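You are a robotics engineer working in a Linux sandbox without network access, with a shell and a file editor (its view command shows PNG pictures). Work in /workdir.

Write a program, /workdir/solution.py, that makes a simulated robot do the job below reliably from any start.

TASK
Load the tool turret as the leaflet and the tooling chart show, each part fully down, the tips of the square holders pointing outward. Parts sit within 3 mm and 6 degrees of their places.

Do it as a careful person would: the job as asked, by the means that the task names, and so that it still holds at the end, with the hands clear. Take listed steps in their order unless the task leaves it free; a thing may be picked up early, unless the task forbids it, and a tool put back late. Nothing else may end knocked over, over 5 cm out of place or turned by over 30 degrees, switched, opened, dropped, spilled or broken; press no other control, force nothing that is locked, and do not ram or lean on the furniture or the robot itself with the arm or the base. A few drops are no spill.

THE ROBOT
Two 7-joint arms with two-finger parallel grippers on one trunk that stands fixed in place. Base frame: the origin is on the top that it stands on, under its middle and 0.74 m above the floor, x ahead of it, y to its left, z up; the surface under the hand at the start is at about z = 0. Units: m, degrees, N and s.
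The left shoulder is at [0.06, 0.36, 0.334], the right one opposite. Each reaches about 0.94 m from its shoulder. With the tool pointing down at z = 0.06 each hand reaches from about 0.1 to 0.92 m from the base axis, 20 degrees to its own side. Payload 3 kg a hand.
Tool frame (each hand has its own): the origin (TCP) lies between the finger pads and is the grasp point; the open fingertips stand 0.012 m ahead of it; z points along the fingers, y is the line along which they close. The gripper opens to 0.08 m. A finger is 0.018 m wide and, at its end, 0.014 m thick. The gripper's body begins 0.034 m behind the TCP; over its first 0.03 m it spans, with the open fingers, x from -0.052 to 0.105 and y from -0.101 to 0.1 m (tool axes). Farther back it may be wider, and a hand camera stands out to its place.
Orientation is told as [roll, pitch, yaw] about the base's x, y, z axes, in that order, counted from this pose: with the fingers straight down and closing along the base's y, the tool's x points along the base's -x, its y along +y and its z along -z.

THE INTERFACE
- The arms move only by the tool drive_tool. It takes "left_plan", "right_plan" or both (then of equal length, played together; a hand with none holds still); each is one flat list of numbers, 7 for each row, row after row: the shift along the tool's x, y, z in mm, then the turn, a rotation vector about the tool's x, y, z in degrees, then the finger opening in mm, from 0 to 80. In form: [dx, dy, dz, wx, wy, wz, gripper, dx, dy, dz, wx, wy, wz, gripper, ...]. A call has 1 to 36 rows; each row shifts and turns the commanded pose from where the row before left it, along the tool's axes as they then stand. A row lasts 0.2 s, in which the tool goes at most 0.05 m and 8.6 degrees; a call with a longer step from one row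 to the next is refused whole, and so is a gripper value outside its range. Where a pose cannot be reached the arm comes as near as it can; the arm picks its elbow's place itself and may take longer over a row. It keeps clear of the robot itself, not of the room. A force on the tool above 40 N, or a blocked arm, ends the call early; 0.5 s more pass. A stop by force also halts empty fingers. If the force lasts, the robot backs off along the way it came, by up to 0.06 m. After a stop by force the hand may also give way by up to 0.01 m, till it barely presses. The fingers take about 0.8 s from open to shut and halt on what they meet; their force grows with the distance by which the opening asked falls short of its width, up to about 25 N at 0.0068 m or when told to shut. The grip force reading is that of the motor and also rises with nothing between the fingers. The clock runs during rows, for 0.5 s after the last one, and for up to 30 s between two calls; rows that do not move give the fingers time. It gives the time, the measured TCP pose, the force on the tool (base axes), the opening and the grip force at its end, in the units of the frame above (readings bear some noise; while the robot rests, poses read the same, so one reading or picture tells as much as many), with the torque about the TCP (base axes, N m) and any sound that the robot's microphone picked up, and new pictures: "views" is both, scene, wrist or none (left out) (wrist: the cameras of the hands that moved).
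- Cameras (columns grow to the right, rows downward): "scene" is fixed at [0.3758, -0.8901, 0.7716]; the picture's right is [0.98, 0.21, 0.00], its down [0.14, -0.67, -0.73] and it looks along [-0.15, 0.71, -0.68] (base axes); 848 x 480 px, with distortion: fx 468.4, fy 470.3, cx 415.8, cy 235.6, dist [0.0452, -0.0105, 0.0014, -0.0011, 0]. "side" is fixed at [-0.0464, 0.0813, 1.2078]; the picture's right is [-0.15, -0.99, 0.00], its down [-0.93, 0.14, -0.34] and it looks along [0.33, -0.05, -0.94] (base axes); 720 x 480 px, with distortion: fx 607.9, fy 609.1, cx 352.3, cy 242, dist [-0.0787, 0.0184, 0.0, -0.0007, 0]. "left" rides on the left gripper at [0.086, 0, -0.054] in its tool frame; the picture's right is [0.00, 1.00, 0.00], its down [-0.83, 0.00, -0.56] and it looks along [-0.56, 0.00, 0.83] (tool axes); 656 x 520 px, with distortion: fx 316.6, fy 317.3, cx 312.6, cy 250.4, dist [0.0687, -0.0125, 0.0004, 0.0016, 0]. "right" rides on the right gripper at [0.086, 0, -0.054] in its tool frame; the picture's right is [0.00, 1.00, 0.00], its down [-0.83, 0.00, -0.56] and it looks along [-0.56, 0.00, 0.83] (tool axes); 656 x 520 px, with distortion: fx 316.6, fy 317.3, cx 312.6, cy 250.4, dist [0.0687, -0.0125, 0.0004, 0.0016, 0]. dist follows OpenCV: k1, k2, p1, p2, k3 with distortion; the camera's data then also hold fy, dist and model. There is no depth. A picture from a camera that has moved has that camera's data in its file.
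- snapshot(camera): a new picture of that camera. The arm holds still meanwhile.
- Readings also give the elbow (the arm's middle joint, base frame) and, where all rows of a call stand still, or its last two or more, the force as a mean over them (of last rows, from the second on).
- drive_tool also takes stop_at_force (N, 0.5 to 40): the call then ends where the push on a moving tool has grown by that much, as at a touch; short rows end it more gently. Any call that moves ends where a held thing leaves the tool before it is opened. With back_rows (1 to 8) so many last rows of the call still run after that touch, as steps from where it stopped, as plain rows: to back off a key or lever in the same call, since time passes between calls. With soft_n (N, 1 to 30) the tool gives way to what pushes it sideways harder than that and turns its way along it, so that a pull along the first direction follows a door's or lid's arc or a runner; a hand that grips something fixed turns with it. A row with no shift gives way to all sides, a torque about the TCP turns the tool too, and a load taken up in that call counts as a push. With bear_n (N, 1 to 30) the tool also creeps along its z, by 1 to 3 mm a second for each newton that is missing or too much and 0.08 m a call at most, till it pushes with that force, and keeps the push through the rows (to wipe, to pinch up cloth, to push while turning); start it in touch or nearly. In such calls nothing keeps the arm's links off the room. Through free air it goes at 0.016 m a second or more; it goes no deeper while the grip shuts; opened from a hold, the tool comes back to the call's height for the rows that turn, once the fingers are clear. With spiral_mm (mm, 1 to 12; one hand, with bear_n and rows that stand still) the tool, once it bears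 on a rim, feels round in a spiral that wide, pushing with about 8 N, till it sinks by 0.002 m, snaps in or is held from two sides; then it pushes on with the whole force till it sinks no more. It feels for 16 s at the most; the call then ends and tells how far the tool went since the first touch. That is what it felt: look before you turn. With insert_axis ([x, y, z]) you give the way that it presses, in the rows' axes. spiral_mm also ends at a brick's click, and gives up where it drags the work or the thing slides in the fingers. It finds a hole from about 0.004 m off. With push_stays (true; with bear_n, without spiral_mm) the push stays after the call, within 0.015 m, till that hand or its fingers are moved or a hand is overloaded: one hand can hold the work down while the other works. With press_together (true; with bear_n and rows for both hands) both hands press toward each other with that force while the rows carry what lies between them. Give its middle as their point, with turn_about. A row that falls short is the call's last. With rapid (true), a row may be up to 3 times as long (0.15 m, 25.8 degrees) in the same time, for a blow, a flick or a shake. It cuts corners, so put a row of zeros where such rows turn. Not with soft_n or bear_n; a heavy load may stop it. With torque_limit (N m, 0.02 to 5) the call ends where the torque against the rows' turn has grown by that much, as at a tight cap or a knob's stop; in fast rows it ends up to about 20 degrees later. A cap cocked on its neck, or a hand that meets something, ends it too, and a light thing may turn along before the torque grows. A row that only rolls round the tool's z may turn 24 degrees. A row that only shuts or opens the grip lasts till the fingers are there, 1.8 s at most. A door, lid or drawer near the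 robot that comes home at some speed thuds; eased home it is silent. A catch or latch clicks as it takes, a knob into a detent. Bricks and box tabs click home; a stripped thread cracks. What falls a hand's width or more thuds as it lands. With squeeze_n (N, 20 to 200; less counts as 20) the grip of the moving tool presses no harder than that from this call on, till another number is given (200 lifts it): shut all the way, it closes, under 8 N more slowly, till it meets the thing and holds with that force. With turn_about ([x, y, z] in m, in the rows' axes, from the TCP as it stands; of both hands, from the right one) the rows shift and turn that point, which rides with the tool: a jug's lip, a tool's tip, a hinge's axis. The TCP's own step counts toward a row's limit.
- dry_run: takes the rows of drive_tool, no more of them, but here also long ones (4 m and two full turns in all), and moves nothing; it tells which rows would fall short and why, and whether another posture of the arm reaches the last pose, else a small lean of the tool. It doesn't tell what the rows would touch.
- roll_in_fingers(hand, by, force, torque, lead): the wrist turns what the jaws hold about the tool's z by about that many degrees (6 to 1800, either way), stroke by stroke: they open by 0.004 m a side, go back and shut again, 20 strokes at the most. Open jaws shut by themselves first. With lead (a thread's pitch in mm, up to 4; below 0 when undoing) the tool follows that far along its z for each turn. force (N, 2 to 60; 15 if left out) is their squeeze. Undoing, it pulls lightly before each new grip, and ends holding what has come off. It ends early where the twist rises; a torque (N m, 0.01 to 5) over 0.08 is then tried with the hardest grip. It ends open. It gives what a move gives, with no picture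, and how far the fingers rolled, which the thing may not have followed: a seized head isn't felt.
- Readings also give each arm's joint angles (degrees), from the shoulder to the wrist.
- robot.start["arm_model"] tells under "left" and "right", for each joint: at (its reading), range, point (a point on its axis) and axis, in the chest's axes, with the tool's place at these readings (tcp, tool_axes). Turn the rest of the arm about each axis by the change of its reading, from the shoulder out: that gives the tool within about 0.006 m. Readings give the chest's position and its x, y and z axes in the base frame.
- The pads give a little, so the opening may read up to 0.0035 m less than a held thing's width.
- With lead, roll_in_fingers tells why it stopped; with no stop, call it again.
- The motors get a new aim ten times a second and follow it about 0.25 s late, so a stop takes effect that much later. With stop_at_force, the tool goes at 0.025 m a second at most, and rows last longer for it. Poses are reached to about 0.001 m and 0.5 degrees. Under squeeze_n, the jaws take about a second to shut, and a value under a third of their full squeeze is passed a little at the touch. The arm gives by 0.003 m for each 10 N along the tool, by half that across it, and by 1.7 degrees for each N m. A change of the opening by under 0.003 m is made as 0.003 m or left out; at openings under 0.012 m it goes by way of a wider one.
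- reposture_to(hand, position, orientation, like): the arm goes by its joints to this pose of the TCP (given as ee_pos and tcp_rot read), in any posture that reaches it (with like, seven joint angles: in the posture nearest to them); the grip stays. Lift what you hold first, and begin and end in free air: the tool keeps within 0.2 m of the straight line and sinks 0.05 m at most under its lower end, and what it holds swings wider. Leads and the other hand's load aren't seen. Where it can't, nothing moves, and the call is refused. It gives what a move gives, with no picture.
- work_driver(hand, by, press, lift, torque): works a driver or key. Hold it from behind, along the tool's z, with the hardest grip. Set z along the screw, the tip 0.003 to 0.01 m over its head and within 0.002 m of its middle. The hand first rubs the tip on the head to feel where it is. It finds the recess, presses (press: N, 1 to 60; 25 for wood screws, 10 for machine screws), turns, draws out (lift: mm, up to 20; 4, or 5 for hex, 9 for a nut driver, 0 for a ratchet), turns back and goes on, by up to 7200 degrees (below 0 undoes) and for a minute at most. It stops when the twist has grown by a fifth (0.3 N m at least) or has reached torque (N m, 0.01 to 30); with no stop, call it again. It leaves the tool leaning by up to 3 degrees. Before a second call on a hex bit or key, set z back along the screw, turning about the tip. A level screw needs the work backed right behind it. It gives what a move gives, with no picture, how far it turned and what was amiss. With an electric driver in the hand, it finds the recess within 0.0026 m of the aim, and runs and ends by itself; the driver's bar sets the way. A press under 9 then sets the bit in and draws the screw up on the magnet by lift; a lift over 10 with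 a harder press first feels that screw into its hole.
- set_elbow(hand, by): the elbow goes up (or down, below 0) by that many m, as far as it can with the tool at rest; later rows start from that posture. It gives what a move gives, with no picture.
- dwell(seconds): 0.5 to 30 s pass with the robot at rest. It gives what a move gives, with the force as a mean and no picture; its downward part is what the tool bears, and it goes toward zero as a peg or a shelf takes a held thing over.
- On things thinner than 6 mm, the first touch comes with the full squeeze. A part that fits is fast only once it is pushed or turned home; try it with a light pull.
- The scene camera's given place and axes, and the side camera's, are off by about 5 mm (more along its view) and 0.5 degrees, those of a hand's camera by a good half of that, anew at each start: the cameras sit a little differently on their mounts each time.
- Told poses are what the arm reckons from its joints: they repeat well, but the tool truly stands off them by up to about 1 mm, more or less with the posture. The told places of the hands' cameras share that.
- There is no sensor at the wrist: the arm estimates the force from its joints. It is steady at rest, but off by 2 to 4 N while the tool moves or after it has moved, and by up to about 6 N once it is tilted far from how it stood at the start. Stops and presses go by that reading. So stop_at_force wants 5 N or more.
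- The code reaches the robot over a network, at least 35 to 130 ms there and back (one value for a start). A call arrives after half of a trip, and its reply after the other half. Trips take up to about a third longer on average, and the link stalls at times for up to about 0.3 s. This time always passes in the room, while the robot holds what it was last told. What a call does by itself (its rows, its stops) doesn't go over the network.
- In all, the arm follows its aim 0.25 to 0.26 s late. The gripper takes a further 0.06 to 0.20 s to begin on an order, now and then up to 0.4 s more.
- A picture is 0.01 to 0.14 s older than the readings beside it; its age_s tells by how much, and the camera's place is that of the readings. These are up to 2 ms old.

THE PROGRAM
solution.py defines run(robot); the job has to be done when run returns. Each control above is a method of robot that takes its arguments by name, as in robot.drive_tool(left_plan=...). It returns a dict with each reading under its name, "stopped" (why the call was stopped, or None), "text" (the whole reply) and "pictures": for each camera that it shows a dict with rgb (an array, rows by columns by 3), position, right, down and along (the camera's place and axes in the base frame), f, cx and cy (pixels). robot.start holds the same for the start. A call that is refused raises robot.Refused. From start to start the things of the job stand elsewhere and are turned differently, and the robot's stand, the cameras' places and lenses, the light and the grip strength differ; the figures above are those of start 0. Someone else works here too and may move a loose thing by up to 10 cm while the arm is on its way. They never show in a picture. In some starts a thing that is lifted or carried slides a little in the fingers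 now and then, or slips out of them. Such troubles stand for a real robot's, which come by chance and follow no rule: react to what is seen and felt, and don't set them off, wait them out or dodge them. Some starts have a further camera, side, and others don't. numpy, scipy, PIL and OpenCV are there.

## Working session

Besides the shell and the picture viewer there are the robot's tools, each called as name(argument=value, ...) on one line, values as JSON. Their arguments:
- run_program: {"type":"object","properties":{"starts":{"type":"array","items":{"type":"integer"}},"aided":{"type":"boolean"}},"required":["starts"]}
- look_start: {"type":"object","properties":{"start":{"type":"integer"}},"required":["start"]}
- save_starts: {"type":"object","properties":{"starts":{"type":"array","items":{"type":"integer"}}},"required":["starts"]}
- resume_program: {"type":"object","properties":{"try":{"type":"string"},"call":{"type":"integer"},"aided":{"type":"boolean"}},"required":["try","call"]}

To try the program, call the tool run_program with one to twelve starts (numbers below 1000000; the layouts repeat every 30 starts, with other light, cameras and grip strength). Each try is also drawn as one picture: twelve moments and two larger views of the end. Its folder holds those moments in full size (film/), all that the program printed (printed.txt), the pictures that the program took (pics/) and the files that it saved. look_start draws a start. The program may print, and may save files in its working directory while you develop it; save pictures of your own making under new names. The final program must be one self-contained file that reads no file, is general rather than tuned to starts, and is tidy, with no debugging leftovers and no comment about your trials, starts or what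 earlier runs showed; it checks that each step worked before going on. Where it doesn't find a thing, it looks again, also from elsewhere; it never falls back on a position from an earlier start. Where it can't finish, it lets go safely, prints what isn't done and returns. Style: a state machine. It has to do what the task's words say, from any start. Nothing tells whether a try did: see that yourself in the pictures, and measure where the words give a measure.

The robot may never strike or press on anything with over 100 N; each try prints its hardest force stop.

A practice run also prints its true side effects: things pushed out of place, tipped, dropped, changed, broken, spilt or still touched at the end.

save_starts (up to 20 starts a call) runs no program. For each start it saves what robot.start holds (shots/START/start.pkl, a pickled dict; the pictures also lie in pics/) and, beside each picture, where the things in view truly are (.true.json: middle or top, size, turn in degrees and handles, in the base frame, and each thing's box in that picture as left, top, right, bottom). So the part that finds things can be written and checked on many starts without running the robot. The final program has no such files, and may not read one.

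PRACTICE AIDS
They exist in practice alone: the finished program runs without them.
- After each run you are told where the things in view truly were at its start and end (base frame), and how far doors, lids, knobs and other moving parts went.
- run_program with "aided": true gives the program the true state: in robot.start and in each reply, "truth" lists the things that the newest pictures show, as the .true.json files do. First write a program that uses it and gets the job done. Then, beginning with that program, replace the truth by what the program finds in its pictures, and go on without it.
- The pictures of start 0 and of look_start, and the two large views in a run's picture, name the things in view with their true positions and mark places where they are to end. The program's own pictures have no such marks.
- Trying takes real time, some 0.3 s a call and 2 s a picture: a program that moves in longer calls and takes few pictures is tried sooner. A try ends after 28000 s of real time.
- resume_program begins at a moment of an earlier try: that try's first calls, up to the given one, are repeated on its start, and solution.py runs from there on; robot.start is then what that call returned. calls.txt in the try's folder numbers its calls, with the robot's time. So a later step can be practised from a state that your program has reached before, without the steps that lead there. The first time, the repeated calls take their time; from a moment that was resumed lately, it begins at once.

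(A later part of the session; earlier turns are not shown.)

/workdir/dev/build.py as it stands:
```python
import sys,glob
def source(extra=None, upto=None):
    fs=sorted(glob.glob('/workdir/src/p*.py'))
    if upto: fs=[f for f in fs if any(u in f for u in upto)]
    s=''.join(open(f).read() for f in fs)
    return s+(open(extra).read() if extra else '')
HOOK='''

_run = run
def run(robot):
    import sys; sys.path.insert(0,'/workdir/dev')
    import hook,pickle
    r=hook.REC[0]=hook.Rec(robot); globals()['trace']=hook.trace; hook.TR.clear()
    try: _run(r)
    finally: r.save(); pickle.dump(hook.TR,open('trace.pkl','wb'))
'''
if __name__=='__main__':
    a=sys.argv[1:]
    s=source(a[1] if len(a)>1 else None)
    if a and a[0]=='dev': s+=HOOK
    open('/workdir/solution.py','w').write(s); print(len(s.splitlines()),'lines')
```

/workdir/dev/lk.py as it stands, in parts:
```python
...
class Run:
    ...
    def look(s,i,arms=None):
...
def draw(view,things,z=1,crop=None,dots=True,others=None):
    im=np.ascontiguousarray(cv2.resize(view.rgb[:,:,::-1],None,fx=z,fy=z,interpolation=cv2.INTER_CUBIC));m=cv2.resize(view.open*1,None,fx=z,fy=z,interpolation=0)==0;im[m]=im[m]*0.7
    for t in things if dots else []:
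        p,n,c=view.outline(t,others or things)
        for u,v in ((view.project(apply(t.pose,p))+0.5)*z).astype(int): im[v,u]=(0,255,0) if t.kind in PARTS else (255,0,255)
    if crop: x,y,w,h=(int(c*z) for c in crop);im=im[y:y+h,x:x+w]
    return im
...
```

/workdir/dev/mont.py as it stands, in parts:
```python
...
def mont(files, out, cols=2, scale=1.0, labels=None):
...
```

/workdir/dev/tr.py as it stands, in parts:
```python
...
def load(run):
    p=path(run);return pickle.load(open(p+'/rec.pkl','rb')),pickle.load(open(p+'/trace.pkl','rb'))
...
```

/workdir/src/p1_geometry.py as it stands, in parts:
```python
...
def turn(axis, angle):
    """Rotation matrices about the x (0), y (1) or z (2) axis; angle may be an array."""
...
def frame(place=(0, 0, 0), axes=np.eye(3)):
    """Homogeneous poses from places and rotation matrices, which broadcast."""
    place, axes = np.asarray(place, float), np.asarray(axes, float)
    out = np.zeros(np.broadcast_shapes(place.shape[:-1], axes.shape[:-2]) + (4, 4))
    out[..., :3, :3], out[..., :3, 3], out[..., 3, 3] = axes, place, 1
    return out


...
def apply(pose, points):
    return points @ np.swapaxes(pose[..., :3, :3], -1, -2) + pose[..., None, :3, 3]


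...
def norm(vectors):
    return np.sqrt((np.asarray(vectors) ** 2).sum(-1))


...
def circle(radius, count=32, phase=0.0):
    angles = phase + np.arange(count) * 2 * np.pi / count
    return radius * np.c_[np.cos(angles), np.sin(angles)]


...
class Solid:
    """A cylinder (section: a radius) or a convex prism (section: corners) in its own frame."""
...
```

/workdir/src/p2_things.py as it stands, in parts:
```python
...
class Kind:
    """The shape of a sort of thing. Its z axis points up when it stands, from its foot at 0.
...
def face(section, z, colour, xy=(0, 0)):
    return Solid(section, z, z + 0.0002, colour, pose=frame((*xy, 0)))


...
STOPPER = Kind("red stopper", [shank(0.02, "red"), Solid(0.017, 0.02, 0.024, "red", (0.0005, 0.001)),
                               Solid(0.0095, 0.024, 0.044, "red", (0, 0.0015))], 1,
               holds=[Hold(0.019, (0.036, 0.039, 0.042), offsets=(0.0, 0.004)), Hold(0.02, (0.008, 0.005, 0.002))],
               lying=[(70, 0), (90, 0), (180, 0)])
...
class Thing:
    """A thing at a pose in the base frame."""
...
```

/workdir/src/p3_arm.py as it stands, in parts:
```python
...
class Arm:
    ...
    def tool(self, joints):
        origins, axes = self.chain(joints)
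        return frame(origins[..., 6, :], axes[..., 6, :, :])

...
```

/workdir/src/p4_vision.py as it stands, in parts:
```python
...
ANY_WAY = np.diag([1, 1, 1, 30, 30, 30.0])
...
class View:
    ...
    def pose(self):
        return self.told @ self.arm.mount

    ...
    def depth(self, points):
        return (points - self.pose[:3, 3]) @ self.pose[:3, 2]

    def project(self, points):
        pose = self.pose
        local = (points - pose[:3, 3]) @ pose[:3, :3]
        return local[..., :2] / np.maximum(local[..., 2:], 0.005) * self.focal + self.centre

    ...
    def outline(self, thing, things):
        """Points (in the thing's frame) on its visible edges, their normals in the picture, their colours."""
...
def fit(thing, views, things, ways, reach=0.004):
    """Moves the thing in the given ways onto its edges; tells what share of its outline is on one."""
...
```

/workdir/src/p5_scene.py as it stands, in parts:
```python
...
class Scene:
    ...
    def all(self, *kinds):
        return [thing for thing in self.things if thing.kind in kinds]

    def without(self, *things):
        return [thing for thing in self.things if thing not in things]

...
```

```bash
cd /workdir; cat dev/tr.py dev/lk.py dev/sl.py; cat dev/all.sh; cat dev/v1.py dev/p1.py
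```

```text
"""Print the trace of a run, with the truth beside it.  tr.py RUN [from to] [-g]"""
import sys,pickle,numpy as np,glob
from scipy.spatial.transform import Rotation as R
np.set_printoptions(precision=2,suppress=True,linewidth=200)
TN={'round holder':'round tool holder','square holder':'square tool holder','red stopper':'blanking stopper','sleeve':'reducing sleeve'}
MID={'round holder':(0,0,.034),'square holder':(.012,0,.0325),'red stopper':(0,0,.022),'sleeve':(0,0,.019),'stock stop':(0,0,.034),'twist drill':(0,0,.058),'reamer':(0,0,.045),'boring bar':(0,0,.046),'holder stand':(0,0,.019),'tool stand':(0,0,.016)}
def path(run): return glob.glob(f'/workdir/runs/{run}')[0]
def load(run):
    p=path(run);return pickle.load(open(p+'/rec.pkl','rb')),pickle.load(open(p+'/trace.pkl','rb'))
def mid(th): return (th[1]@np.r_[MID[th[0]],1])[:3]
def tilt(P): return np.degrees(np.arccos(np.clip(P[2,2],-1,1)))
def vs(L,i,th):
    j=i
    while j>0 and L[j][0]!='snapshot': j-=1
    T=[t for t in (L[j][2].get('truth') or []) if t['name']==TN.get(th[0],th[0])]
    if not T: return None
    t=min(T,key=lambda t:np.linalg.norm(mid(th)-t['centre']));return (mid(th)-t['centre'])*1000,t['tilt']
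def err(L,i,th):
    v=vs(L,i,th)
    return '' if v is None else f'err{np.round(v[0],1)} tilt {tilt(th[1]):.1f}/{v[1]}'
if __name__=='__main__':
    a=[x for x in sys.argv[1:] if x[0]!='-'];L,T=load(a[0]);lo,hi=(int(a[1]),int(a[2])) if len(a)>2 else (0,1e9)
    last=lo
    for i,cpu,tag,*x in T:
        if not lo<=i<=hi: continue
        for k in range(last+1,i+1):
            r=L[k][2]
            if isinstance(r,str): 'found no way' in r or print(k,'REFUSED',L[k][0],r[:150])
            elif r.get('stopped'): ('changed by as much' in r['stopped'] or 'it sank' in r['stopped']) or print(k,'STOP',r['stopped'][:90])
        last=i
        if tag=='state':
            if x[0] in('RECOVER','REVIEW','INSPECT','LET_GO') or '-s' in sys.argv: print(i,f'--{x[0]} cpu {cpu:.0f} real {L[i][3]:.0f}')
        elif tag=='plan':
            p=x[0];print(i,'== PLAN',p and f"{p['part'][0]} {np.round(mid(p['part'])*1000)} tilt {tilt(p['part'][1]):.0f} {p['arm']} lean {180-tilt(p['tool']):.0f} cost {p['cost']:.1f} job {p['job']} q {np.round(np.degrees(p['hover'])).astype(int)}")
        elif tag=='confirm' and ('-c' in sys.argv or x[1][2]<0.6 or x[1][3]<0.33): print(i,'confirm',x[0][0],x[1][1:],'moved',np.round((x[0][1]-x[2])[:3,3]*1000,1),err(L,i,x[0]))
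        elif tag=='measure' and '-q' not in sys.argv: print(i,'measure',x[1][1:],'d',np.round((mid(x[0])-mid((x[0][0],x[2])))*1000,1),'rot %.1f'%np.degrees(np.linalg.norm(R.from_matrix(x[0][1][:3,:3]@x[2][:3,:3].T).as_rotvec())),err(L,i,x[0]))
        elif tag=='register' and '-r' in sys.argv: print(i,'register',np.round(x[0]*1000,1),round(x[1],2))
        elif tag=='glance' and (x[1][2]<0.5 or '-g' in sys.argv): print(i,'glance',x[0][0],x[1][1:],err(L,i,x[0]))
        elif tag=='grip' and '-q' not in sys.argv: print(i,'grip',x[1],x[2])
        elif tag in('lower','spiral'): print(i,tag,'short %.1f'%(x[1]*1000),x[2],(x[0] or '')[31:50])
        elif tag in('lead','socket','settle') and '-l' in sys.argv: print(i,tag,x[0][0],np.round(mid(x[0])*1000) if x[0][0] in MID else '',round(tilt(x[0][1])),*[v[1:] for v in x[1:]])
    print('calls',len(L),'cpu %.0f real %.0f'%(T[-1][1],L[-1][3]))
"""Rebuild the looks of a recorded run."""
import sys,time,os,glob,pickle;sys.path.insert(0,'/workdir/dev')
from build import source
from mont import mont
import tr as TRM
TRACE=[]
def trace(*a): TRACE.append(a)
exec(compile(source(),'sol','exec'))
np.set_printoptions(precision=2,suppress=True,linewidth=190)
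KINDS={k.name:k for k in [*PARTS,*FURNITURE,MAST,FOOT]}
class Run:
    def __init__(s,run):
        s.p=TRM.path(run);s.L,s.T=TRM.load(run)
        files=[f for f in sorted(glob.glob(s.p+'/pics/*.png'),key=lambda f:int(os.path.basename(f).split('_')[0])) if not os.path.basename(f).startswith('000_')]
        idx=[i for i,l in enumerate(s.L) if l[0]=='snapshot'];s.files=dict(zip(idx,files));s.snaps={t[0]:t for t in s.T if t[2]=='snap'}
    def look(s,i,arms=None):
        _,_,_,v,scn=s.snaps[i];j=i
        while s.L[j][0]=='snapshot' or isinstance(s.L[j][2],str): j-=1
        own=arms is None
        arms=arms or [Arm(h,s.L[0][2]) for h in('left','right')]
        for a in arms: a.read(s.L[j][2])
        k=int(v['arm']=='right');arm=arms[k]
        if own: arm.mount=v['mount'];arm.white=v['white']
        arm.load=v['load'] and Thing(KINDS[v['load'][0]],v['load'][1])
        p=dict(s.L[i][2]['pictures'][arm.name]);p['rgb']=cv2.imread(s.files[i])[:,:,::-1].copy()
        view=View(arm,arms[1-k],p)
        if arm.white is not None: view.develop()
        sc=Scene(arms);sc.things[:]=[Thing(KINDS[n],P) for n,P in scn['things'] if n in KINDS];sc.things+=[Thing(prop(t.kind),t.pose) for t in sc.all(*BOARDS)]
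        if scn['bench'] is not None:
            lo,hi=scn['bench'].min(0),scn['bench'].max(0);sc.bench=Thing(Kind('bench',[box(lo[0],hi[0],lo[1],hi[1],-0.001,0,'bench')]));sc.things.append(Thing(Kind('wall',[box(hi[0]+0.015,1,lo[1],hi[1],0,0.9)])))
        view.truth=s.L[i][2].get('truth') or []
        return view,sc,arm
def draw(view,things,z=1,crop=None,dots=True,others=None):
    im=np.ascontiguousarray(cv2.resize(view.rgb[:,:,::-1],None,fx=z,fy=z,interpolation=cv2.INTER_CUBIC));m=cv2.resize(view.open*1,None,fx=z,fy=z,interpolation=0)==0;im[m]=im[m]*0.7
    for t in things if dots else []:
        p,n,c=view.outline(t,others or things)
        for u,v in ((view.project(apply(t.pose,p))+0.5)*z).astype(int): im[v,u]=(0,255,0) if t.kind in PARTS else (255,0,255)
    if crop: x,y,w,h=(int(c*z) for c in crop);im=im[y:y+h,x:x+w]
    return im
if __name__=='__main__':
    r=Run(sys.argv[1]);ims=[]
    full='-f' in sys.argv
    for i in [int(x) for x in sys.argv[2:] if x[0]!='-']:
        v,sc,arm=r.look(i);th=sc.things+([Thing(arm.load.kind,v.tool@arm.load.pose)] if arm.load else [])
        ims.append(draw(v,th) if full else draw(v,th,2,(215,200,200,290)))
    mont(ims,'/workdir/view/a.png',3 if full else 4)
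"""Truth of the held part in the tool frame, against the load model before each look."""
from tr import *
DOWN=np.diag([-1.,1,-1])
for run in sys.argv[1:]:
    L,T=load(run);print(run);line=[]
    for i,cpu,tag,*x in T:
        if tag=='grip': 
            if line and max(l[0] for l in line)>2.3: print(' ',name,*[l[1] for l in line])
            line=[];name=f'{x[0][0]} {x[2]}'
        if tag=='snap' and x[0]['load']:
            j=i
            while L[j][0]=='snapshot' or isinstance(L[j][2],str): j-=1
            h=x[0]['arm'];P=np.eye(4);P[:3,:3]=R.from_euler('xyz',L[j][2][h+'_tcp_rot'],True).as_matrix()@DOWN;P[:3,3]=L[j][2][h+'_ee_pos']
            th=(x[0]['load'][0],P@x[0]['load'][1]);v=vs(L,i,th)
            if v is None: continue
            e=-P[:3,:3].T@v[0];dt=abs(v[1]-tilt(th[1]))
            line.append((max(np.linalg.norm(e),dt/1.5),f'|{i}:{np.round(e).astype(int)} t{tilt(th[1]):.0f}/{v[1]} L{180-tilt(P):.0f}'))
    if line and max(l[0] for l in line)>2.3: print(' ',name,*[l[1] for l in line])
#!/bin/bash
# run a script over all surveys on two processes
cd /workdir/dev; export OMP_NUM_THREADS=1 OPENBLAS_NUM_THREADS=1
R=($(python -c "from data import SURV;print(*SURV)")); n=$(( ${#R[@]} / 2 ))
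python $1 ${R[@]:0:$n} > /tmp/a.txt 2>&1 & python $1 ${R[@]:$n} > /tmp/b.txt 2>&1; wait; cat /tmp/a.txt /tmp/b.txt
import sys,time;sys.path.insert(0,'/workdir/dev')
from build import source
from data import *
from mont import mont
VERB=False
LOG=[]
def trace(*a):
    a=[(x.kind.name,x.middle,round(float(x.axis[2]),2)) if isinstance(x,Thing) else np.array(x)*(1e4,1,1,1) if isinstance(x,Verdict) else x for x in a];LOG.append(a)
    if VERB: print(*a)
exec(compile(source(),'sol','exec'))
np.set_printoptions(precision=3,suppress=True,linewidth=190)
NM={'round tool holder':ROUND,'square tool holder':SQUARE,'blanking stopper':STOPPER,'reducing sleeve':SLEEVE,'stock stop':STOP,'holder stand':HOLDER_STAND,'twist drill':DRILL,'reamer':REAMER,'boring bar':BORING_BAR,'leaflet':LEAFLET,'tooling chart':CHART,'tool stand':TOOL_STAND}
def views_of(run):
    st,V,T=load(run);arms=[Arm(h,st) for h in('left','right')];out=[]
    for h,p,rd,_ in V:
        for a in arms: a.read(rd)
        i=int(h=='right');out.append(View(arms[i],arms[1-i],p))
    return arms,out,T
def draw(view,things,z=1):
    im=cv2.resize(view.rgb[:,:,::-1],None,fx=z,fy=z,interpolation=cv2.INTER_CUBIC);im=np.ascontiguousarray(im);im[cv2.resize(view.open*1,None,fx=z,fy=z,interpolation=0)==0]//=2
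    for t in things:
        p,n,c=view.outline(t,things)
        for u,v in ((view.project(apply(t.pose,p))+0.5)*z).astype(int): im[v,u]=(0,255,0) if t.kind in PARTS else (255,0,255)
    return im
def compare(sc,T,show=False):
    bad=[];E=[]
    for t in T:
        k=NM.get(t['name'])
        if not k: continue
        c=np.array(t['centre']);L=sc.all(k)
        if not L: bad.append(('missing',k.name,c));continue
        def mid(th): return th.middle if k in BOARDS else apply(th.pose,((k.vertices.min(0)+k.vertices.max(0))/2)[None])[0]
        th=min(L,key=lambda th:norm(mid(th)-c));e=(mid(th)-c)*1000;tilt=np.degrees(np.arccos(np.clip(th.axis[2],-1,1)))
        yaw=np.degrees(np.arctan2(th.pose[1,0],th.pose[0,0]));dy=0
        if k is SQUARE and t['tilt']<3: dy=(yaw-t['yaw']+180)%360-180
        if k in FURNITURE: m={HOLDER_STAND:90,TOOL_STAND:180}.get(k,360);dy=(yaw-t['yaw']-90+m/2)%m-m/2
        if k in PARTS: E.append(norm(e))
        if show or norm(e)>(2.5 if k not in(LEAFLET,CHART) else 6) or abs(tilt-t['tilt'])>4 or abs(dy)>3: bad.append((k.name,c,'err',np.round(e,1),'tilt',round(tilt),t['tilt'],'dyaw',round(dy,1)))
    print('median err %.1f'%np.median(E),{k.name:n for k,n in sc.missing().items()})
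    for b in bad: print('    ',*b)
def survey(run):
    t0=time.time();arms,V,T=views_of(run);sc=Scene(arms);sc.balance(V);t1=time.time();sc.find_bench(V)
    sc.search_furniture(V);sc.calibrate(V);sc.prop_boards(V);t2=time.time();sc.search_parts(V);t3=time.time()
    print(run,'t %.1f %.1f %.1f'%(t1-t0,t2-t1,t3-t2),'turret',*[(t.pose[:2,3],round(float(np.degrees(np.arctan2(t.pose[1,0],t.pose[0,0]))),1)) for t in sc.all(TURRET)],end=' ')
    return sc,V,T
if __name__=='__main__':
    VERB=len(sys.argv)==2
    for run in sys.argv[1:] or SURV:
        sc,V,T=survey(run);compare(sc,T)
        pickle.dump(([(t.kind.name,t.pose) for t in sc.things],sc.bench.kind.vertices,T,list(LOG)),open(f'/workdir/dev/scenes/{int(run.split("start")[1])%30}.pkl','wb'))
        LOG.clear()
        if VERB: mont([draw(V[i],sc.things) for i in (1,2,3,10,11,12)],'/workdir/view/a.png',3)
"""Offline planner test on surveyed layouts."""
import sys,time,pickle;sys.path.insert(0,'/workdir/dev')
from build import source
from fake import Fake
def trace(*a): pass
exec(compile(source(upto=['p0','p1','p2','p3','p4','p5','p6','p7']),'sol','exec'))
np.set_printoptions(precision=3,suppress=True,linewidth=190)
KINDS={k.name:k for k in [*PARTS,*FURNITURE,MAST,FOOT]}
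def setup(s):
    rig=Rig(Fake(s,globals()));sc=rig.scene;th,b,T,_=pickle.load(open(f'/workdir/dev/scenes/{s}.pkl','rb'))
    sc.things[:]=[Thing(KINDS[n],p) for n,p in th if n in KINDS]
    sc.things+=[Thing(prop(t.kind),t.pose) for t in sc.all(*BOARDS)]
    lo,hi=b.min(0),b.max(0);sc.bench=Thing(Kind('bench',[box(lo[0],hi[0],lo[1],hi[1],-0.001,0)]));sc.things.append(Thing(Kind('wall',[box(hi[0]+0.015,1,lo[1],hi[1],0,0.9)])))
    for t in T:
        if t['name']=='blanking stopper' and t['tilt']>120:
            p=min(sc.all(STOPPER),key=lambda p:norm(p.middle-t['centre']));p.pose=p.pose@frame((0,0,0.044),turn(0,np.pi))
    for a in rig.arms: rig.robot._set(a.name,PARK);a.read(rig.robot.state)
    return rig,Planner(rig)
def deg(tool): return round(float(np.degrees(np.arccos(np.clip(-tool[2,2],-1,1)))))
def carry_out(rig,pl,plan,move):
    arm,part=plan.arm,plan.part
    if move: rig.park(rig.other(arm));arm.asked=plan.width+0.012;rig.set_fingers(arm,arm.asked);rig.travel(arm,plan.pick.hover);rig.glide(arm,plan.pick.tool)
    arm.opening=plan.width;rig.scene.things.remove(part);arm.load=Thing(part.kind,inverse(plan.pick.tool)@part.pose)
    if move: rig.set_fingers(arm,plan.width);rig.glide(arm,shifted(arm.pose,RISE*Z))
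    else: arm.joints=plan.pick.hover
    end=pl.set_down(arm,plan.goal)
    if not end: raise Trouble('no set down')
    if move: rig.travel(arm,end.hover);rig.glide(arm,end.tool)
    part.pose=end.tool@arm.load.pose;arm.load=None;rig.scene.things.append(part)
    if move: rig.glide(arm,shifted(arm.pose,RISE*Z))
    return f"{part.kind.name[:3]}{arm.name[0].upper()}{deg(plan.pick.tool)}/{deg(end.tool)}:{plan.cost:.1f}" if plan.cost>4.5 or deg(end.tool)>35 else part.kind.name[:3]
def solve(rig,pl,move=True):
    sc=rig.scene;placed={};out=[];tur=sc.all(TURRET)[0]
    def loose(*kinds): return sorted([p for p in sc.all(*kinds) if p not in placed.values()],key=lambda p:-round(p.axis[2],1))
    def do(plan,aside):
        for _ in range(1):
            try: o=carry_out(rig,pl,plan,move)
            except Trouble as e:
                if plan.arm.load: raise
                out.append(f'!{e}');return False
        out.append('['+o+f'>{round(np.degrees(np.arccos(np.clip(plan.part.axis[2],-1,1))))}]' if aside else o);return True
    for part in loose(*PARTS):
        last=max(i for i,j in enumerate(JOBS) if j[0] is part.kind)
        future=[p for p in list(loaded(tur,{}).values())[:max(last,4)]]
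        if min(norm(p.middle-part.middle) for p in future)>0.2: continue
        later=pl.effort(part,sc.without(part)+future)
        if later>4 and pl.effort(part,sc.without(part))<later-1:
            plan=pl.carry(part,pl.rests(part))
            if plan: out.append(f'early{later:.1f}');do(plan,True)
    for step in STEPS:
        jobs=list(step)
        for _ in range(12):
            if not jobs: break
            plan=None
            for job in jobs:
                for part in loose(job[0]):
                    plan=pl.carry(part,[loaded(tur,placed)[job].pose])
                    if plan: break
                if plan: break
            if plan:
                if do(plan,False): placed[job]=plan.part;jobs.remove(job)
                continue
            for part in loose(*[j[0] for j in jobs]):
                plan=pl.carry(part,pl.rests(part))
                if plan: break
            if not plan: return out+[f'STUCK {[(p.kind.name,p.middle,round(p.axis[2],2)) for p in loose(*[j[0] for j in jobs])]} {[j[1] for j in jobs]}']
            do(plan,True)
        else: return out+['LOOP']
    return out
if __name__=='__main__':
    for s in sys.argv[1:]:
        s=int(s.split('start')[-1])%30;t=time.time();rig,pl=setup(s)
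        try: out=solve(rig,pl)
        except Trouble as e: out=['TROUBLE',e]
        print(s,f'{time.time()-t:.0f}s',len(rig.robot.calls),*out,flush=True)
```

```bash
cd /workdir/dev; python tr.py 013_start3 -q | head -70
```

```text
54 == PLAN square holder [ 173. -168.   32.] tilt 0 left lean 0 cost 1.5 job 1 q [ 52  20  25 128 -15  35  63]
70 lower short 30.5 [ 0.3 -0.2 -5.4] he force on the too
72 spiral short 0.8 [1.9 1.3 2.5] t sank and bears ag
75 == PLAN red stopper [206.  73.  22.] tilt 0 left lean 15 cost 2.9 job 3 q [ 42  -6  20 162  22  36  27]
92 lower short 0.3 [ 3.2 -0.5  3.7] 
95 == PLAN red stopper [ 421. -414.   22.] tilt 0 right lean 15 cost 2.4 job 8 q [-17   1   7 153   7  41  12]
114 lower short -0.6 [0.6 1.7 0.5]  the force on the t
117 == PLAN square holder [542. 188.  32.] tilt 0 left lean 45 cost 6.3 job 6 q [-11  29  19 114  29  69  38]
137 lower short -1.3 [ 0.3  1.6 -3.6] 
140 == PLAN round holder [111. 163.  34.] tilt 0 right lean 15 cost 3.1 job 2 q [ 55  15  27 135  16  28  92]
162 lower short -0.9 [-0.6 -0.5  2.2] 
165 == PLAN round holder [162.  64.  34.] tilt 0 right lean 15 cost 1.7 job 4 q [ 53   8  21 140   5  46  23]
182 lower short -1.1 [1.4 1.8 0.4] 
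185 == PLAN round holder [ 457. -544.   34.] tilt 0 right lean 15 cost 1.3 job 5 q [-11   8 -11 140  -7  46 -21]
201 lower short -0.1 [ 0.3 -0.1  2.2] 
203 --RECOVER cpu 67 real 355
204 --REVIEW cpu 67 real 355
210 == PLAN round holder [ 129. -452.   34.] tilt 0 right lean 60 cost 6.8 job 7 q [-49  -5  -7 167   1  78   1]
230 lower short 0.5 [-1.4 -1.   0.5] 
233 == PLAN sleeve [ 407. -252.   19.] tilt 0 left lean 0 cost 2.2 job 2 q [  43   44   22   89  -19   51 -157]
254 lower short 0.6 [0.8 2.7 3.8] 
257 == PLAN sleeve [454. 198.  19.] tilt 0 left lean 0 cost 1.6 job 5 q [  22    4    1  152    0   24 -109]
273 lower short 0.1 [2.1 0.6 1.9] 
276 == PLAN boring bar [423. 316.  50.] tilt 0 left lean 15 cost 1.5 job 4 q [ 12  -4  -4 152  -5  47  -8]
292 lower short 1.0 [2.6 3.7 5.1] 
295 == PLAN reamer [ 333. -510.   49.] tilt 0 right lean 15 cost 1.9 job 5 q [-20 -13  -7 163 -12  44 -17]
313 lower short 0.4 [-0.5  0.2  5.9] 
316 --REVIEW cpu 82 real 506
322 == PLAN twist drill [368. 320.  62.] tilt 0 left lean 15 cost 2.1 job 2 q [  8 -17   2 162  -7  49 -19]
342 lower short -0.9 [3.2 0.6 2.7] 
345 == PLAN None
345 --REVIEW cpu 89 real 564
382 confirm twist drill [0.08 0.6  0.48] moved [-1.   0.2  0. ] err[-0.3 -0.3 -0. ] tilt 0.0/0
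382 == PLAN None
382 --REVIEW cpu 96 real 623
425 == PLAN None
425 --REVIEW cpu 103 real 703
462 == PLAN None
462 --LET_GO cpu 111 real 771
calls 464 cpu 111 real 778
```

```bash
cd /workdir/dev; cat shp.py pf.py mont.py; cat x_prof.py | head -50
```

```text
from pf import *
from scipy.optimize import least_squares
def hulld(P,pix):
    H=cv2.convexHull(P.astype(np.float32),returnPoints=False)[:,0];Q=P[H];S=np.roll(Q,-1,0)-Q;N=S[:,::-1]*(1,-1)/norm(S)[:,None]
    return ((pix[:,None]-Q)*N).sum(-1).max(1)
def shape(make,p0,obs,names):
    p=np.array(p0,float);sh=np.zeros((len(obs),3))
    for reach in(0.0012,0.0007,0.0005):
        K=make(p/1000);E=[]
        for k,(v,P) in enumerate(obs):
            for s,sol in enumerate(K.solids):
                th=Thing(Kind('x',[sol]),shifted(P,sh[k]/1000));rest=Thing(Kind('y',[Solid(o.radius-0.001,o.low+0.001,o.high-0.001) for o in K.solids if o is not sol]),th.pose)
                e=Edges(v,th,[rest],reach);g=e.weights*e.likeness>0.3
                if g.any(): E.append((k,s,e.found[g],e.weights[g]))
        def res(x):
            K=make(x[:len(p)]/1000);S=x[len(p):].reshape(-1,3)
            return np.concatenate([w*hulld(obs[k][0].project(apply(shifted(obs[k][1],S[k]/1000),K.solids[s].vertices)),f) for k,s,f,w in E]+[S.ravel()*1.0,(x[:len(p)]-p0)*0.5])
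        r=least_squares(res,np.r_[p,sh.ravel()],loss='cauchy',f_scale=0.5,diff_step=None,x_scale=1,max_nfev=12);p=r.x[:len(p)];sh=r.x[len(p):].reshape(-1,3)
    print(dict(zip(names,np.round(p,2).tolist())),'med',np.median(abs(r.fun)).round(2),'shift',sh.round(1).tolist());return p
if __name__=='__main__':
    obs=[]
    for run,v,th,sc in profs(['red stopper']): fit(th,[v],[th],ANY_WAY[:3],0.002);obs.append((v,th.pose))
    mk=lambda p:Kind('s',[Solid(p[0],0,p[2],'red',(p[1],0)),Solid(0.017,p[2],p[3],'red',(abs(p[4]),abs(p[5]))),Solid(p[6],p[3],0.044,'red',(0,p[7]))])
    for o in (obs[:1],obs[1:2],obs[2:3],obs[3:],obs[1:]): shape(mk,[10,1.5,20,24.5,0.4,0.8,10,1.5],o,'r b0 low high b1 b2 rk b3'.split())
from lk import *
def rect(v,th,z0,z1,half,S):
    """orthographic-like resampling on the vertical plane through the axis (corrected for tangent rays)"""
    c=th.pose[:3,3]*(1,1,0);w=v.pose[:3,3]-c;w[2]=0;w/=norm(w);u=np.cross(Z,w)
    U,Zz=np.meshgrid(np.arange(-half*S,half*S)/S/1000,np.arange(z1*S,z0*S,-1)/S/1000)
    P=c+U[...,None]*u+Zz[...,None]*Z;px=v.project(P).astype(np.float32)
    im=cv2.remap(v.rgb[:,:,::-1],px,None,cv2.INTER_CUBIC);im=(255*(im/255.)**0.6).astype(np.uint8).copy()
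    p,n,col=v.outline(th,[th]);W=apply(th.pose,p);o=v.pose[:3,3];t=((c-o)@w)/((W-o)@w);Q=o+t[:,None]*(W-o)
    for a,b in zip(((Q-c)@u*1000+half)*S,(z1-Q[:,2]*1000)*S): cv2.circle(im,(int(a),int(b)),1,(0,255,0),-1)
    for z in range(0,z1,10): cv2.line(im,(0,int((z1-z)*S)),(12,int((z1-z)*S)),(0,255,255),1);cv2.putText(im,str(z),(14,int((z1-z)*S)+4),0,0.4,(0,255,255))
    return im
def profs(kinds):
  for run in('014_start3','014_start0'):
    r=Run(run)
    for t in r.T:
        if t[2]=='prof' and t[3][0] in kinds:
            v,sc,arm=r.look(t[0]);th=Thing(KINDS[t[3][0]],t[3][1]);yield run,v,th,sc
if __name__=='__main__':
  ims=[];z0,z1,half,S=map(int,sys.argv[1:5])
  for run,v,th,sc in profs(sys.argv[5:]):
    p0=th.pose;e=fit(th,[v],[th],ANY_WAY[[0,1,2]+([5] if th.kind is SQUARE else [])],0.002)
    print(run,th.kind.name,th.middle,'cam',(v.pose[:3,3]-th.middle)*1000,'moved',(th.pose-p0)[:3,3]*1000,round(e,2));ims.append(rect(v,th,z0,z1,half,S))
  mont(ims,'/workdir/view/a.png',len(ims))
import cv2, numpy as np, sys
def mont(files, out, cols=2, scale=1.0, labels=None):
    ims=[cv2.imread(f) if isinstance(f,str) else f for f in files]
    if scale!=1: ims=[cv2.resize(i,None,fx=scale,fy=scale,interpolation=cv2.INTER_AREA if scale<1 else cv2.INTER_CUBIC) for i in ims]
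    h=max(i.shape[0] for i in ims); w=max(i.shape[1] for i in ims)
    rows=(len(ims)+cols-1)//cols
    M=np.zeros((rows*h,cols*w,3),np.uint8)
    for k,i in enumerate(ims):
        if i.ndim==2: i=cv2.cvtColor(i,cv2.COLOR_GRAY2BGR)
        r,c=divmod(k,cols); M[r*h:r*h+i.shape[0],c*w:c*w+i.shape[1]]=i
        if labels: cv2.putText(M,str(labels[k]),(c*w+4,r*h+16),0,0.5,(0,255,255),1)
    cv2.imwrite(out,M)
if __name__=='__main__':
    mont(sys.argv[4:],sys.argv[1],int(sys.argv[2]),float(sys.argv[3]),labels=[a.split('/')[-1] for a in sys.argv[4:]])

def run(robot):
    m=Loader(robot);m.survey();rig,sc,pl=m.rig,m.scene,m.planner;done=Counter()
    for part in sc.all(*PARTS):
        if part.axis[2]<0.99 or done[part.kind]>=(2 if part.kind in(STOPPER,SQUARE) else 1): continue
        d=0.07 if part.kind.length<0.05 else 0.09
        aim=part.middle+Z*(0.014 if part.kind.length>0.08 else 0)
        tools=np.array([looking(aim,d,rad(y),rad(dip))@CAMERA@spun(roll)@inverse(CAMERA) for dip in(8,16,24) for y in range(0,360,15) for roll in(np.pi,0)])
        costs=np.repeat([0,1.5,3.],48)
        for h in(0,0.03,RISE):
            g=clearance(sc.things,apply(shifted(tools,h*Z),np.vstack([BODY_POINTS,finger_points(0.08)])));costs[g<0.005]=np.inf
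        c=[(s,a) for a in rig.arms if (s:=pl.stance(a,tools,costs,a.joints,sc.things))]
        if not c: print('none',part.kind.name);continue
        s,arm=min(c,key=lambda x:x[0].cost)
        try:
            rig.park(rig.other(arm));rig.travel(arm,s.hover);rig.glide(arm,s.tool,0.005,stop_at_force=7);m.eyes.snap(arm);trace('prof',part);done[part.kind]+=1
        except Trouble as e: print(e)
        rig.rise(arm,0.1)
```

```bash
cd /workdir/dev; python tr.py 013_start3 75 116 -s -c; python - <<'E'
from lk import *
r=Run('013_start3');print([i for i in r.snaps if 75<i<117])
ims=[]
for i in [i for i in r.snaps if 75<i<117]:
    v,sc,arm=r.look(i);th=sc.things+([Thing(arm.load.kind,v.tool@arm.load.pose)] if arm.load else [])
    s=min([t for t in th if t.kind is STOPPER],key=lambda t:norm(t.middle-v.tool[:3,3]));u,w=v.project(s.middle)
    ims.append(draw(v,th,2,(max(u-70,0),max(w-80,0),140,160),dots=False))
mont(ims,'/workdir/view/a.png',6)
E
```

```text
75 confirm square holder [0.08 0.94 0.48] moved [-0.5 -0.2  0. ] err[-0.9  0.1 -0.5] tilt 0.0/0
75 --CHOOSE cpu 48 real 202
75 == PLAN red stopper [206.  73.  22.] tilt 0 left lean 15 cost 2.9 job 3 q [ 42  -6  20 162  22  36  27]
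75 --APPROACH cpu 52 real 202
78 confirm red stopper [0.97 0.97 0.73] moved [-0.  -1.1  0. ] err[-0.5 -0.5  0. ] tilt 0.0/180
78 --GRIP cpu 52 real 211
81 confirm red stopper [0.85 0.89 0.67] moved [-0.2  0.4  0. ] err[-0.6 -0.1  0. ] tilt 0.0/180
82 grip 0.019 0.0191
84 measure [0.91 0.94 0.49] d [-0.6 -0.1 -0.4] rot 0.0 err[-0.4 -0.3 -1. ] tilt 0.1/180
84 --CARRY cpu 53 real 217
86 --ALIGN cpu 53 real 219
87 measure [0.89 0.93 0.5 ] d [ 0.2  0.1 -0.1] rot 0.0 err[ 0.2  0.7 -1.2] tilt 0.2/179
90 measure [0.92 0.95 0.54] d [ 0.2  0.  -0. ] rot 0.0 err[-0.3  0.2 -0.9] tilt 0.4/180
91 --LOWER cpu 53 real 225
92 lower short 0.3 [ 3.2 -0.5  3.7] 
92 --RELEASE cpu 53 real 225
95 confirm red stopper [0.93 0.93 0.68] moved [ 0.2 -0.9  0. ] err[-0.4 -0.7 -1. ] tilt 0.0/180
95 --CHOOSE cpu 53 real 228
95 == PLAN red stopper [ 421. -414.   22.] tilt 0 right lean 15 cost 2.4 job 8 q [-17   1   7 153   7  41  12]
95 --APPROACH cpu 57 real 228
101 confirm red stopper [0.96 0.96 0.73] moved [-0.6  1.5  0. ] err[-0.5  0.4  0. ] tilt 0.0/0
101 --GRIP cpu 57 real 239
104 confirm red stopper [0.92 0.93 0.62] moved [0.2 0.2 0. ] err[-0.4  0.6  0. ] tilt 0.0/0
105 grip 0.019 0.0191
107 measure [0.73 0.93 0.61] d [-0.2  0.3 -0.2] rot 0.0 err[-0.8  1.   0. ] tilt 0.3/0
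107 --CARRY cpu 57 real 245
108 --ALIGN cpu 58 real 246
109 measure [0.91 0.95 0.61] d [0.4 0.1 0.2] rot 0.0 err[-0.1 -0.5 -0.6] tilt 0.1/0
112 measure [0.91 0.95 0.64] d [-0.1 -0.3  0. ] rot 0.0 err[-0.4 -0.4 -0.3] tilt 0.2/0
113 --LOWER cpu 58 real 252
114 lower short -0.6 [0.6 1.7 0.5]  the force on the t
114 --RELEASE cpu 58 real 253
calls 464 cpu 111 real 778
[78, 81, 84, 87, 90, 95, 101, 104, 107, 109, 112]
```

View /workdir/view/a.png

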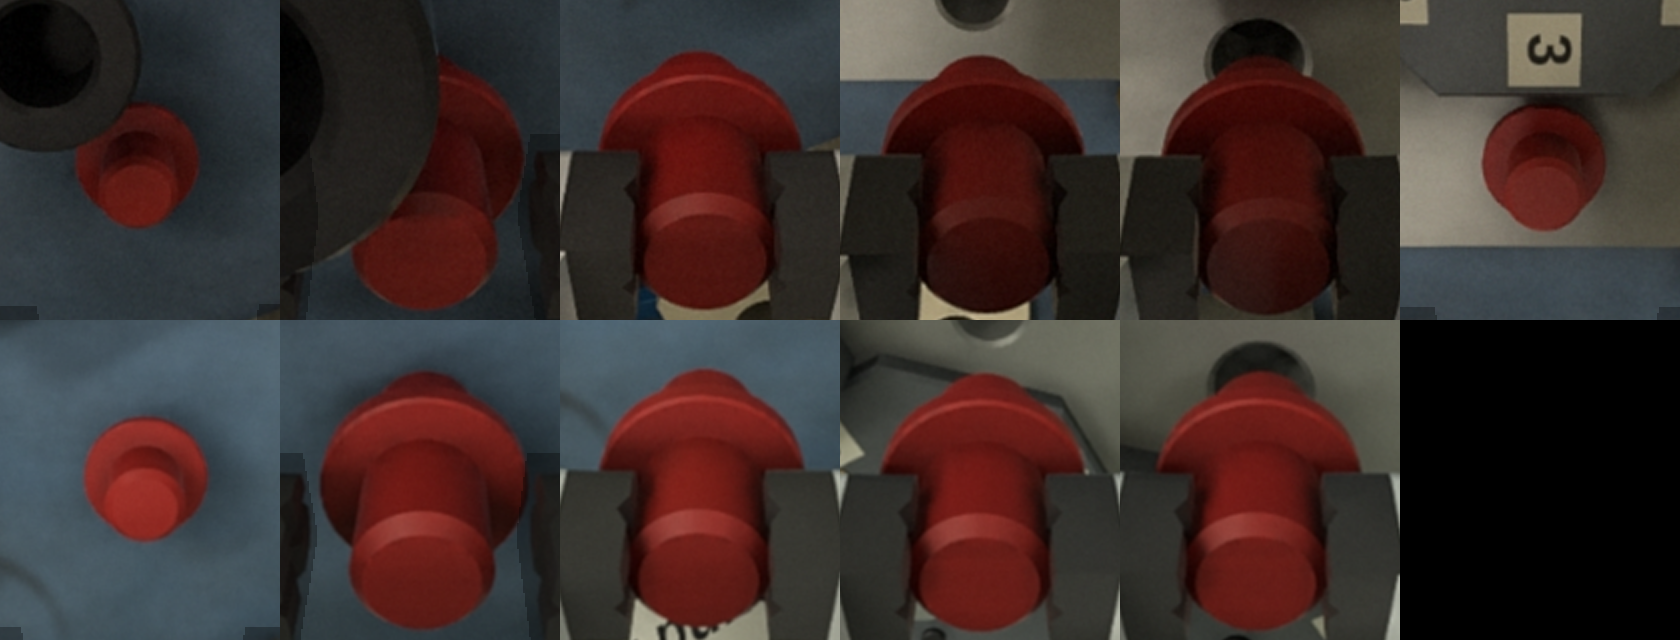

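```bash
cd /workdir/dev; cat > so.py <<'E'
from lk import *
def collect():
    out=[]
    for run in ['011_start0','011_start2']+[f'013_start{s}' for s in (1,3,5,6,7,9)]+sys.argv[1:]:
        r=Run(run);cur=None
        for t in r.T:
            if t[2]=='plan': cur=[] if t[3] and t[3]['part'][0]=='red stopper' else None; cur is not None and out.append((run,cur))
            if t[2]=='state' and t[3] in('RELEASE','RECOVER','REVIEW'): cur=None
            if t[2]=='snap' and cur is not None:
                v,sc,arm=r.look(t[0])
                th=Thing(STOPPER,v.tool@arm.load.pose) if arm.load else min(sc.all(STOPPER),key=lambda t:norm(t.middle-v.tool[:3,3]))
                T=[x for x in v.truth if x['name']=='blanking stopper'];T=min(T,key=lambda x:norm(x['centre']-th.middle)) if T else None
                cur.append((t[0],v,sc.without(th),th.pose,bool(arm.load),T and T['tilt']))
    return out
def mk(lo=20,hi=25,b0=1.5,b1=0.5,b2=0.5,b3=2):
    lo,hi,b0,b1,b2,b3=np.array([lo,hi,b0,b1,b2,b3])/1000
    return Kind('red stopper',[Solid(0.01,0,lo,'red',(b0,0)),Solid(0.017,lo,hi,'red',(b1,b2)),Solid(0.01,hi,0.044,'red',(0,b3))],1,
      faces=[face(0.01-b3,0.044,'red'),face(0.01-b0,-0.0002,'red'),face(0.017-b2,hi,'red'),face(0.017-b1,lo-0.0002,'red')])
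FLIP=frame(Z*0.044,turn(0,np.pi))
if __name__=='__main__':
  K=mk()
  for run,obs in collect():
    line=[]
    for i,v,others,P,held,tilt in obs:
        th=Thing(K,P);fit(th,[v],others,ANY_WAY,0.002);s=[]
        for Q in (th.pose,th.pose@FLIP):
            t=Thing(K,Q);s.append(fit(t,[v],others,ANY_WAY,0.001))
        line.append(f'{i}{"h" if held else ""}:{s[0]:.2f}/{s[1]:.2f}')
    print(run,obs[0][5],round(TRM.tilt(obs[0][3])),*line)
E
python so.py
```

```text
011_start0 0 0 110:0.74/0.72 113:0.82/0.69 116h:0.79/0.74 118h:0.79/0.78 121h:0.81/0.79
011_start0 0 0 134:0.65/0.64 137:0.70/0.56 140h:0.66/0.65 143h:0.70/0.71 146h:0.73/0.74
011_start0 0 0 866:0.72/0.72 869:0.62/0.50 872h:0.63/0.62 874h:0.64/0.62 876h:0.67/0.64 878h:0.64/0.63 881h:0.64/0.61
011_start2 0 0 101:0.60/0.72 104:0.75/0.66 107h:0.74/0.72 109h:0.78/0.77 111h:0.77/0.75 114h:0.59/0.55 117h:0.60/0.53
011_start2 0 0 143:0.70/0.70 146:0.68/0.59 149h:0.65/0.65 161h:0.67/0.67 164h:0.74/0.75
011_start2 0 0 177:0.64/0.61 180:0.79/0.66 183h:0.81/0.78 185h:0.75/0.73 188h:0.78/0.74
013_start3 180 0 78:0.71/0.75 81:0.71/0.73 84h:0.69/0.73 87h:0.69/0.70 90h:0.77/0.78
013_start3 0 0 101:0.67/0.66 104:0.69/0.54 107h:0.66/0.65 109h:0.70/0.70 112h:0.74/0.73
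013_start5 0 0 132:0.74/0.71 135:0.82/0.72 138h:0.85/0.82 142h:0.81/0.78 145h:0.83/0.80
013_start5 0 0 160:0.72/0.72 163:0.61/0.56 166h:0.71/0.63 168h:0.65/0.63 171h:0.70/0.66
013_start7 0 0 124:0.75/0.73 127:0.77/0.66 130h:0.78/0.73 133h:0.82/0.80 136h:0.83/0.80
013_start7 70 70 152:0.84/0.77
013_start7 70 70 163:0.78/0.79 166:0.79/0.73 169h:0.80/0.64 173h:0.78/0.61 176h:0.66/0.55
013_start9 0 0 89:0.71/0.71 92:0.71/0.59 95h:0.66/0.64 98h:0.67/0.63 101h:0.73/0.72
013_start9 0 0 109:0.64/0.63 112:0.73/0.65 115h:0.77/0.75 117h:0.82/0.81 120h:0.84/0.83
```

```bash
cd /workdir/dev; cat > so2.py <<'E'
from so import *
D=collect()
def test(K,ways,label):
  print(label)
  for run,obs in D:
    line=[]
    for i,v,others,P,held,tilt in obs:
        th=Thing(K,P);w=ways if P[2,2]>0.99 else ANY_WAY;fit(th,[v],others,w,0.002);s=[]
        for Q in (th.pose,th.pose@FLIP):
            t=Thing(K,Q);s.append(fit(t,[v],others,w,0.001))
        line.append(f'{"h" if held else ""}{100*(s[0]-s[1]):3.0f}')
    print('  ',run,obs[0][5],*line)
test(mk(),ANY_WAY[:3],'trans')
test(mk(b1=0.7,b2=0.7),ANY_WAY[:3],'trans .7')
test(mk(b1=1,b2=1),ANY_WAY[:3],'trans 1')
E
python so2.py
```

```text
trans
   011_start0 0   2  20 h 19 h 17 h 13
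   011_start0 0   1  21 h 16 h 15 h 13
   011_start0 0   0  13 h  6 h  0 h  6 h  2 h  2
   011_start2 0   1  22 h 15 h 17 h 11 h  5 h  9
   011_start2 0   0   9 h  8 h 13 h 11
   011_start2 0   2  22 h 26 h 19 h  8
   013_start3 180  -4  -1 h  1 h  3 h  1
   013_start3 0  -0  17 h 14 h 17 h 15
   013_start5 0   3  28 h 15 h 13 h 14
   013_start5 0   2   5 h 13 h  9 h  7
   013_start7 0   2  17 h 17 h 17 h 18
   013_start7 70   7
   013_start7 70  -1   6 h 17 h 13 h 29
   013_start9 0   0  13 h  7 h  9 h 10
   013_start9 0   1  16 h 21 h 14 h 14
trans .7
   011_start0 0   2  20 h 16 h 16 h 14
   011_start0 0   1  19 h 13 h 13 h 13
   011_start0 0  -0  11 h  3 h -3 h  3 h -0 h -2
   011_start2 0   1  17 h 13 h 17 h 11 h  6 h  9
   011_start2 0  -0   9 h  6 h 13 h 10
   011_start2 0   3  22 h 17 h 15 h  9
   013_start3 180  -3  -1 h -0 h  0 h -0
   013_start3 0   1  19 h 12 h 14 h 13
   013_start5 0   2  22 h 13 h 11 h 12
   013_start5 0   4   6 h 13 h  9 h  6
   013_start7 0   2  17 h 16 h 16 h 17
   013_start7 70   7
   013_start7 70   7  14 h  9 h 14 h 31
   013_start9 0   2  13 h  6 h  5 h  9
   013_start9 0   2  15 h 14 h 14 h 14
trans 1
   011_start0 0   2  13 h 11 h 16 h 15
   011_start0 0   3  15 h 10 h 13 h 13
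   011_start0 0  -1   8 h  1 h -3 h  3 h -1 h  1
   011_start2 0 -30  11 h  9 h 12 h 13 h 16 h  8
   011_start2 0   1  12 h  4 h 12 h 10
   011_start2 0   5  16 h 11 h 13 h 11
   013_start3 180  -4   4 h -2 h -0 h  0
   013_start3 0   3  15 h  9 h 12 h 12
   013_start5 0   4  14 h  8 h  7 h  8
   013_start5 0   2   8 h 16 h  8 h  8
   013_start7 0   3   9 h 12 h 11 h 13
   013_start7 70   8
   013_start7 70   9  15 h  9 h 15 h 32
   013_start9 0   3  14 h  6 h  4 h  7
   013_start9 0   3   8 h  8 h  9 h  8
```

```bash
cd /workdir/dev; cat > so3.py <<'E'
from so import *
D=collect();K=mk();ims=[]
for k,flip in ((6,1),(7,0)):
    i,v,others,P,held,tilt=D[k][1][2]
    th=Thing(K,P@FLIP if flip else P);print(fit(th,[v],others,ANY_WAY[:3],0.002),v.depth(th.middle))
    u,w=v.project(th.middle);Zm=6;x0,y0=int(u-60),int(w-65)
    im=cv2.resize(v.rgb[y0:y0+150,x0:x0+120,::-1],None,fx=Zm,fy=Zm,interpolation=cv2.INTER_CUBIC);im=(255*(np.clip(im/255.*1.3,0,1))**0.6).astype(np.uint8)
    p,n,c=v.outline(th,others)
    for a,b in ((v.project(apply(th.pose,p))+0.5-(x0,y0))*Zm).astype(int): cv2.circle(im,(a,b),1,(0,255,0),-1)
    ims.append(im)
mont(ims,'/workdir/view/a.png',2)
E
python so3.py
```

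```text
0.6635297980961847 0.1065910621284367
0.6600765778486047 0.10553171823675046
```

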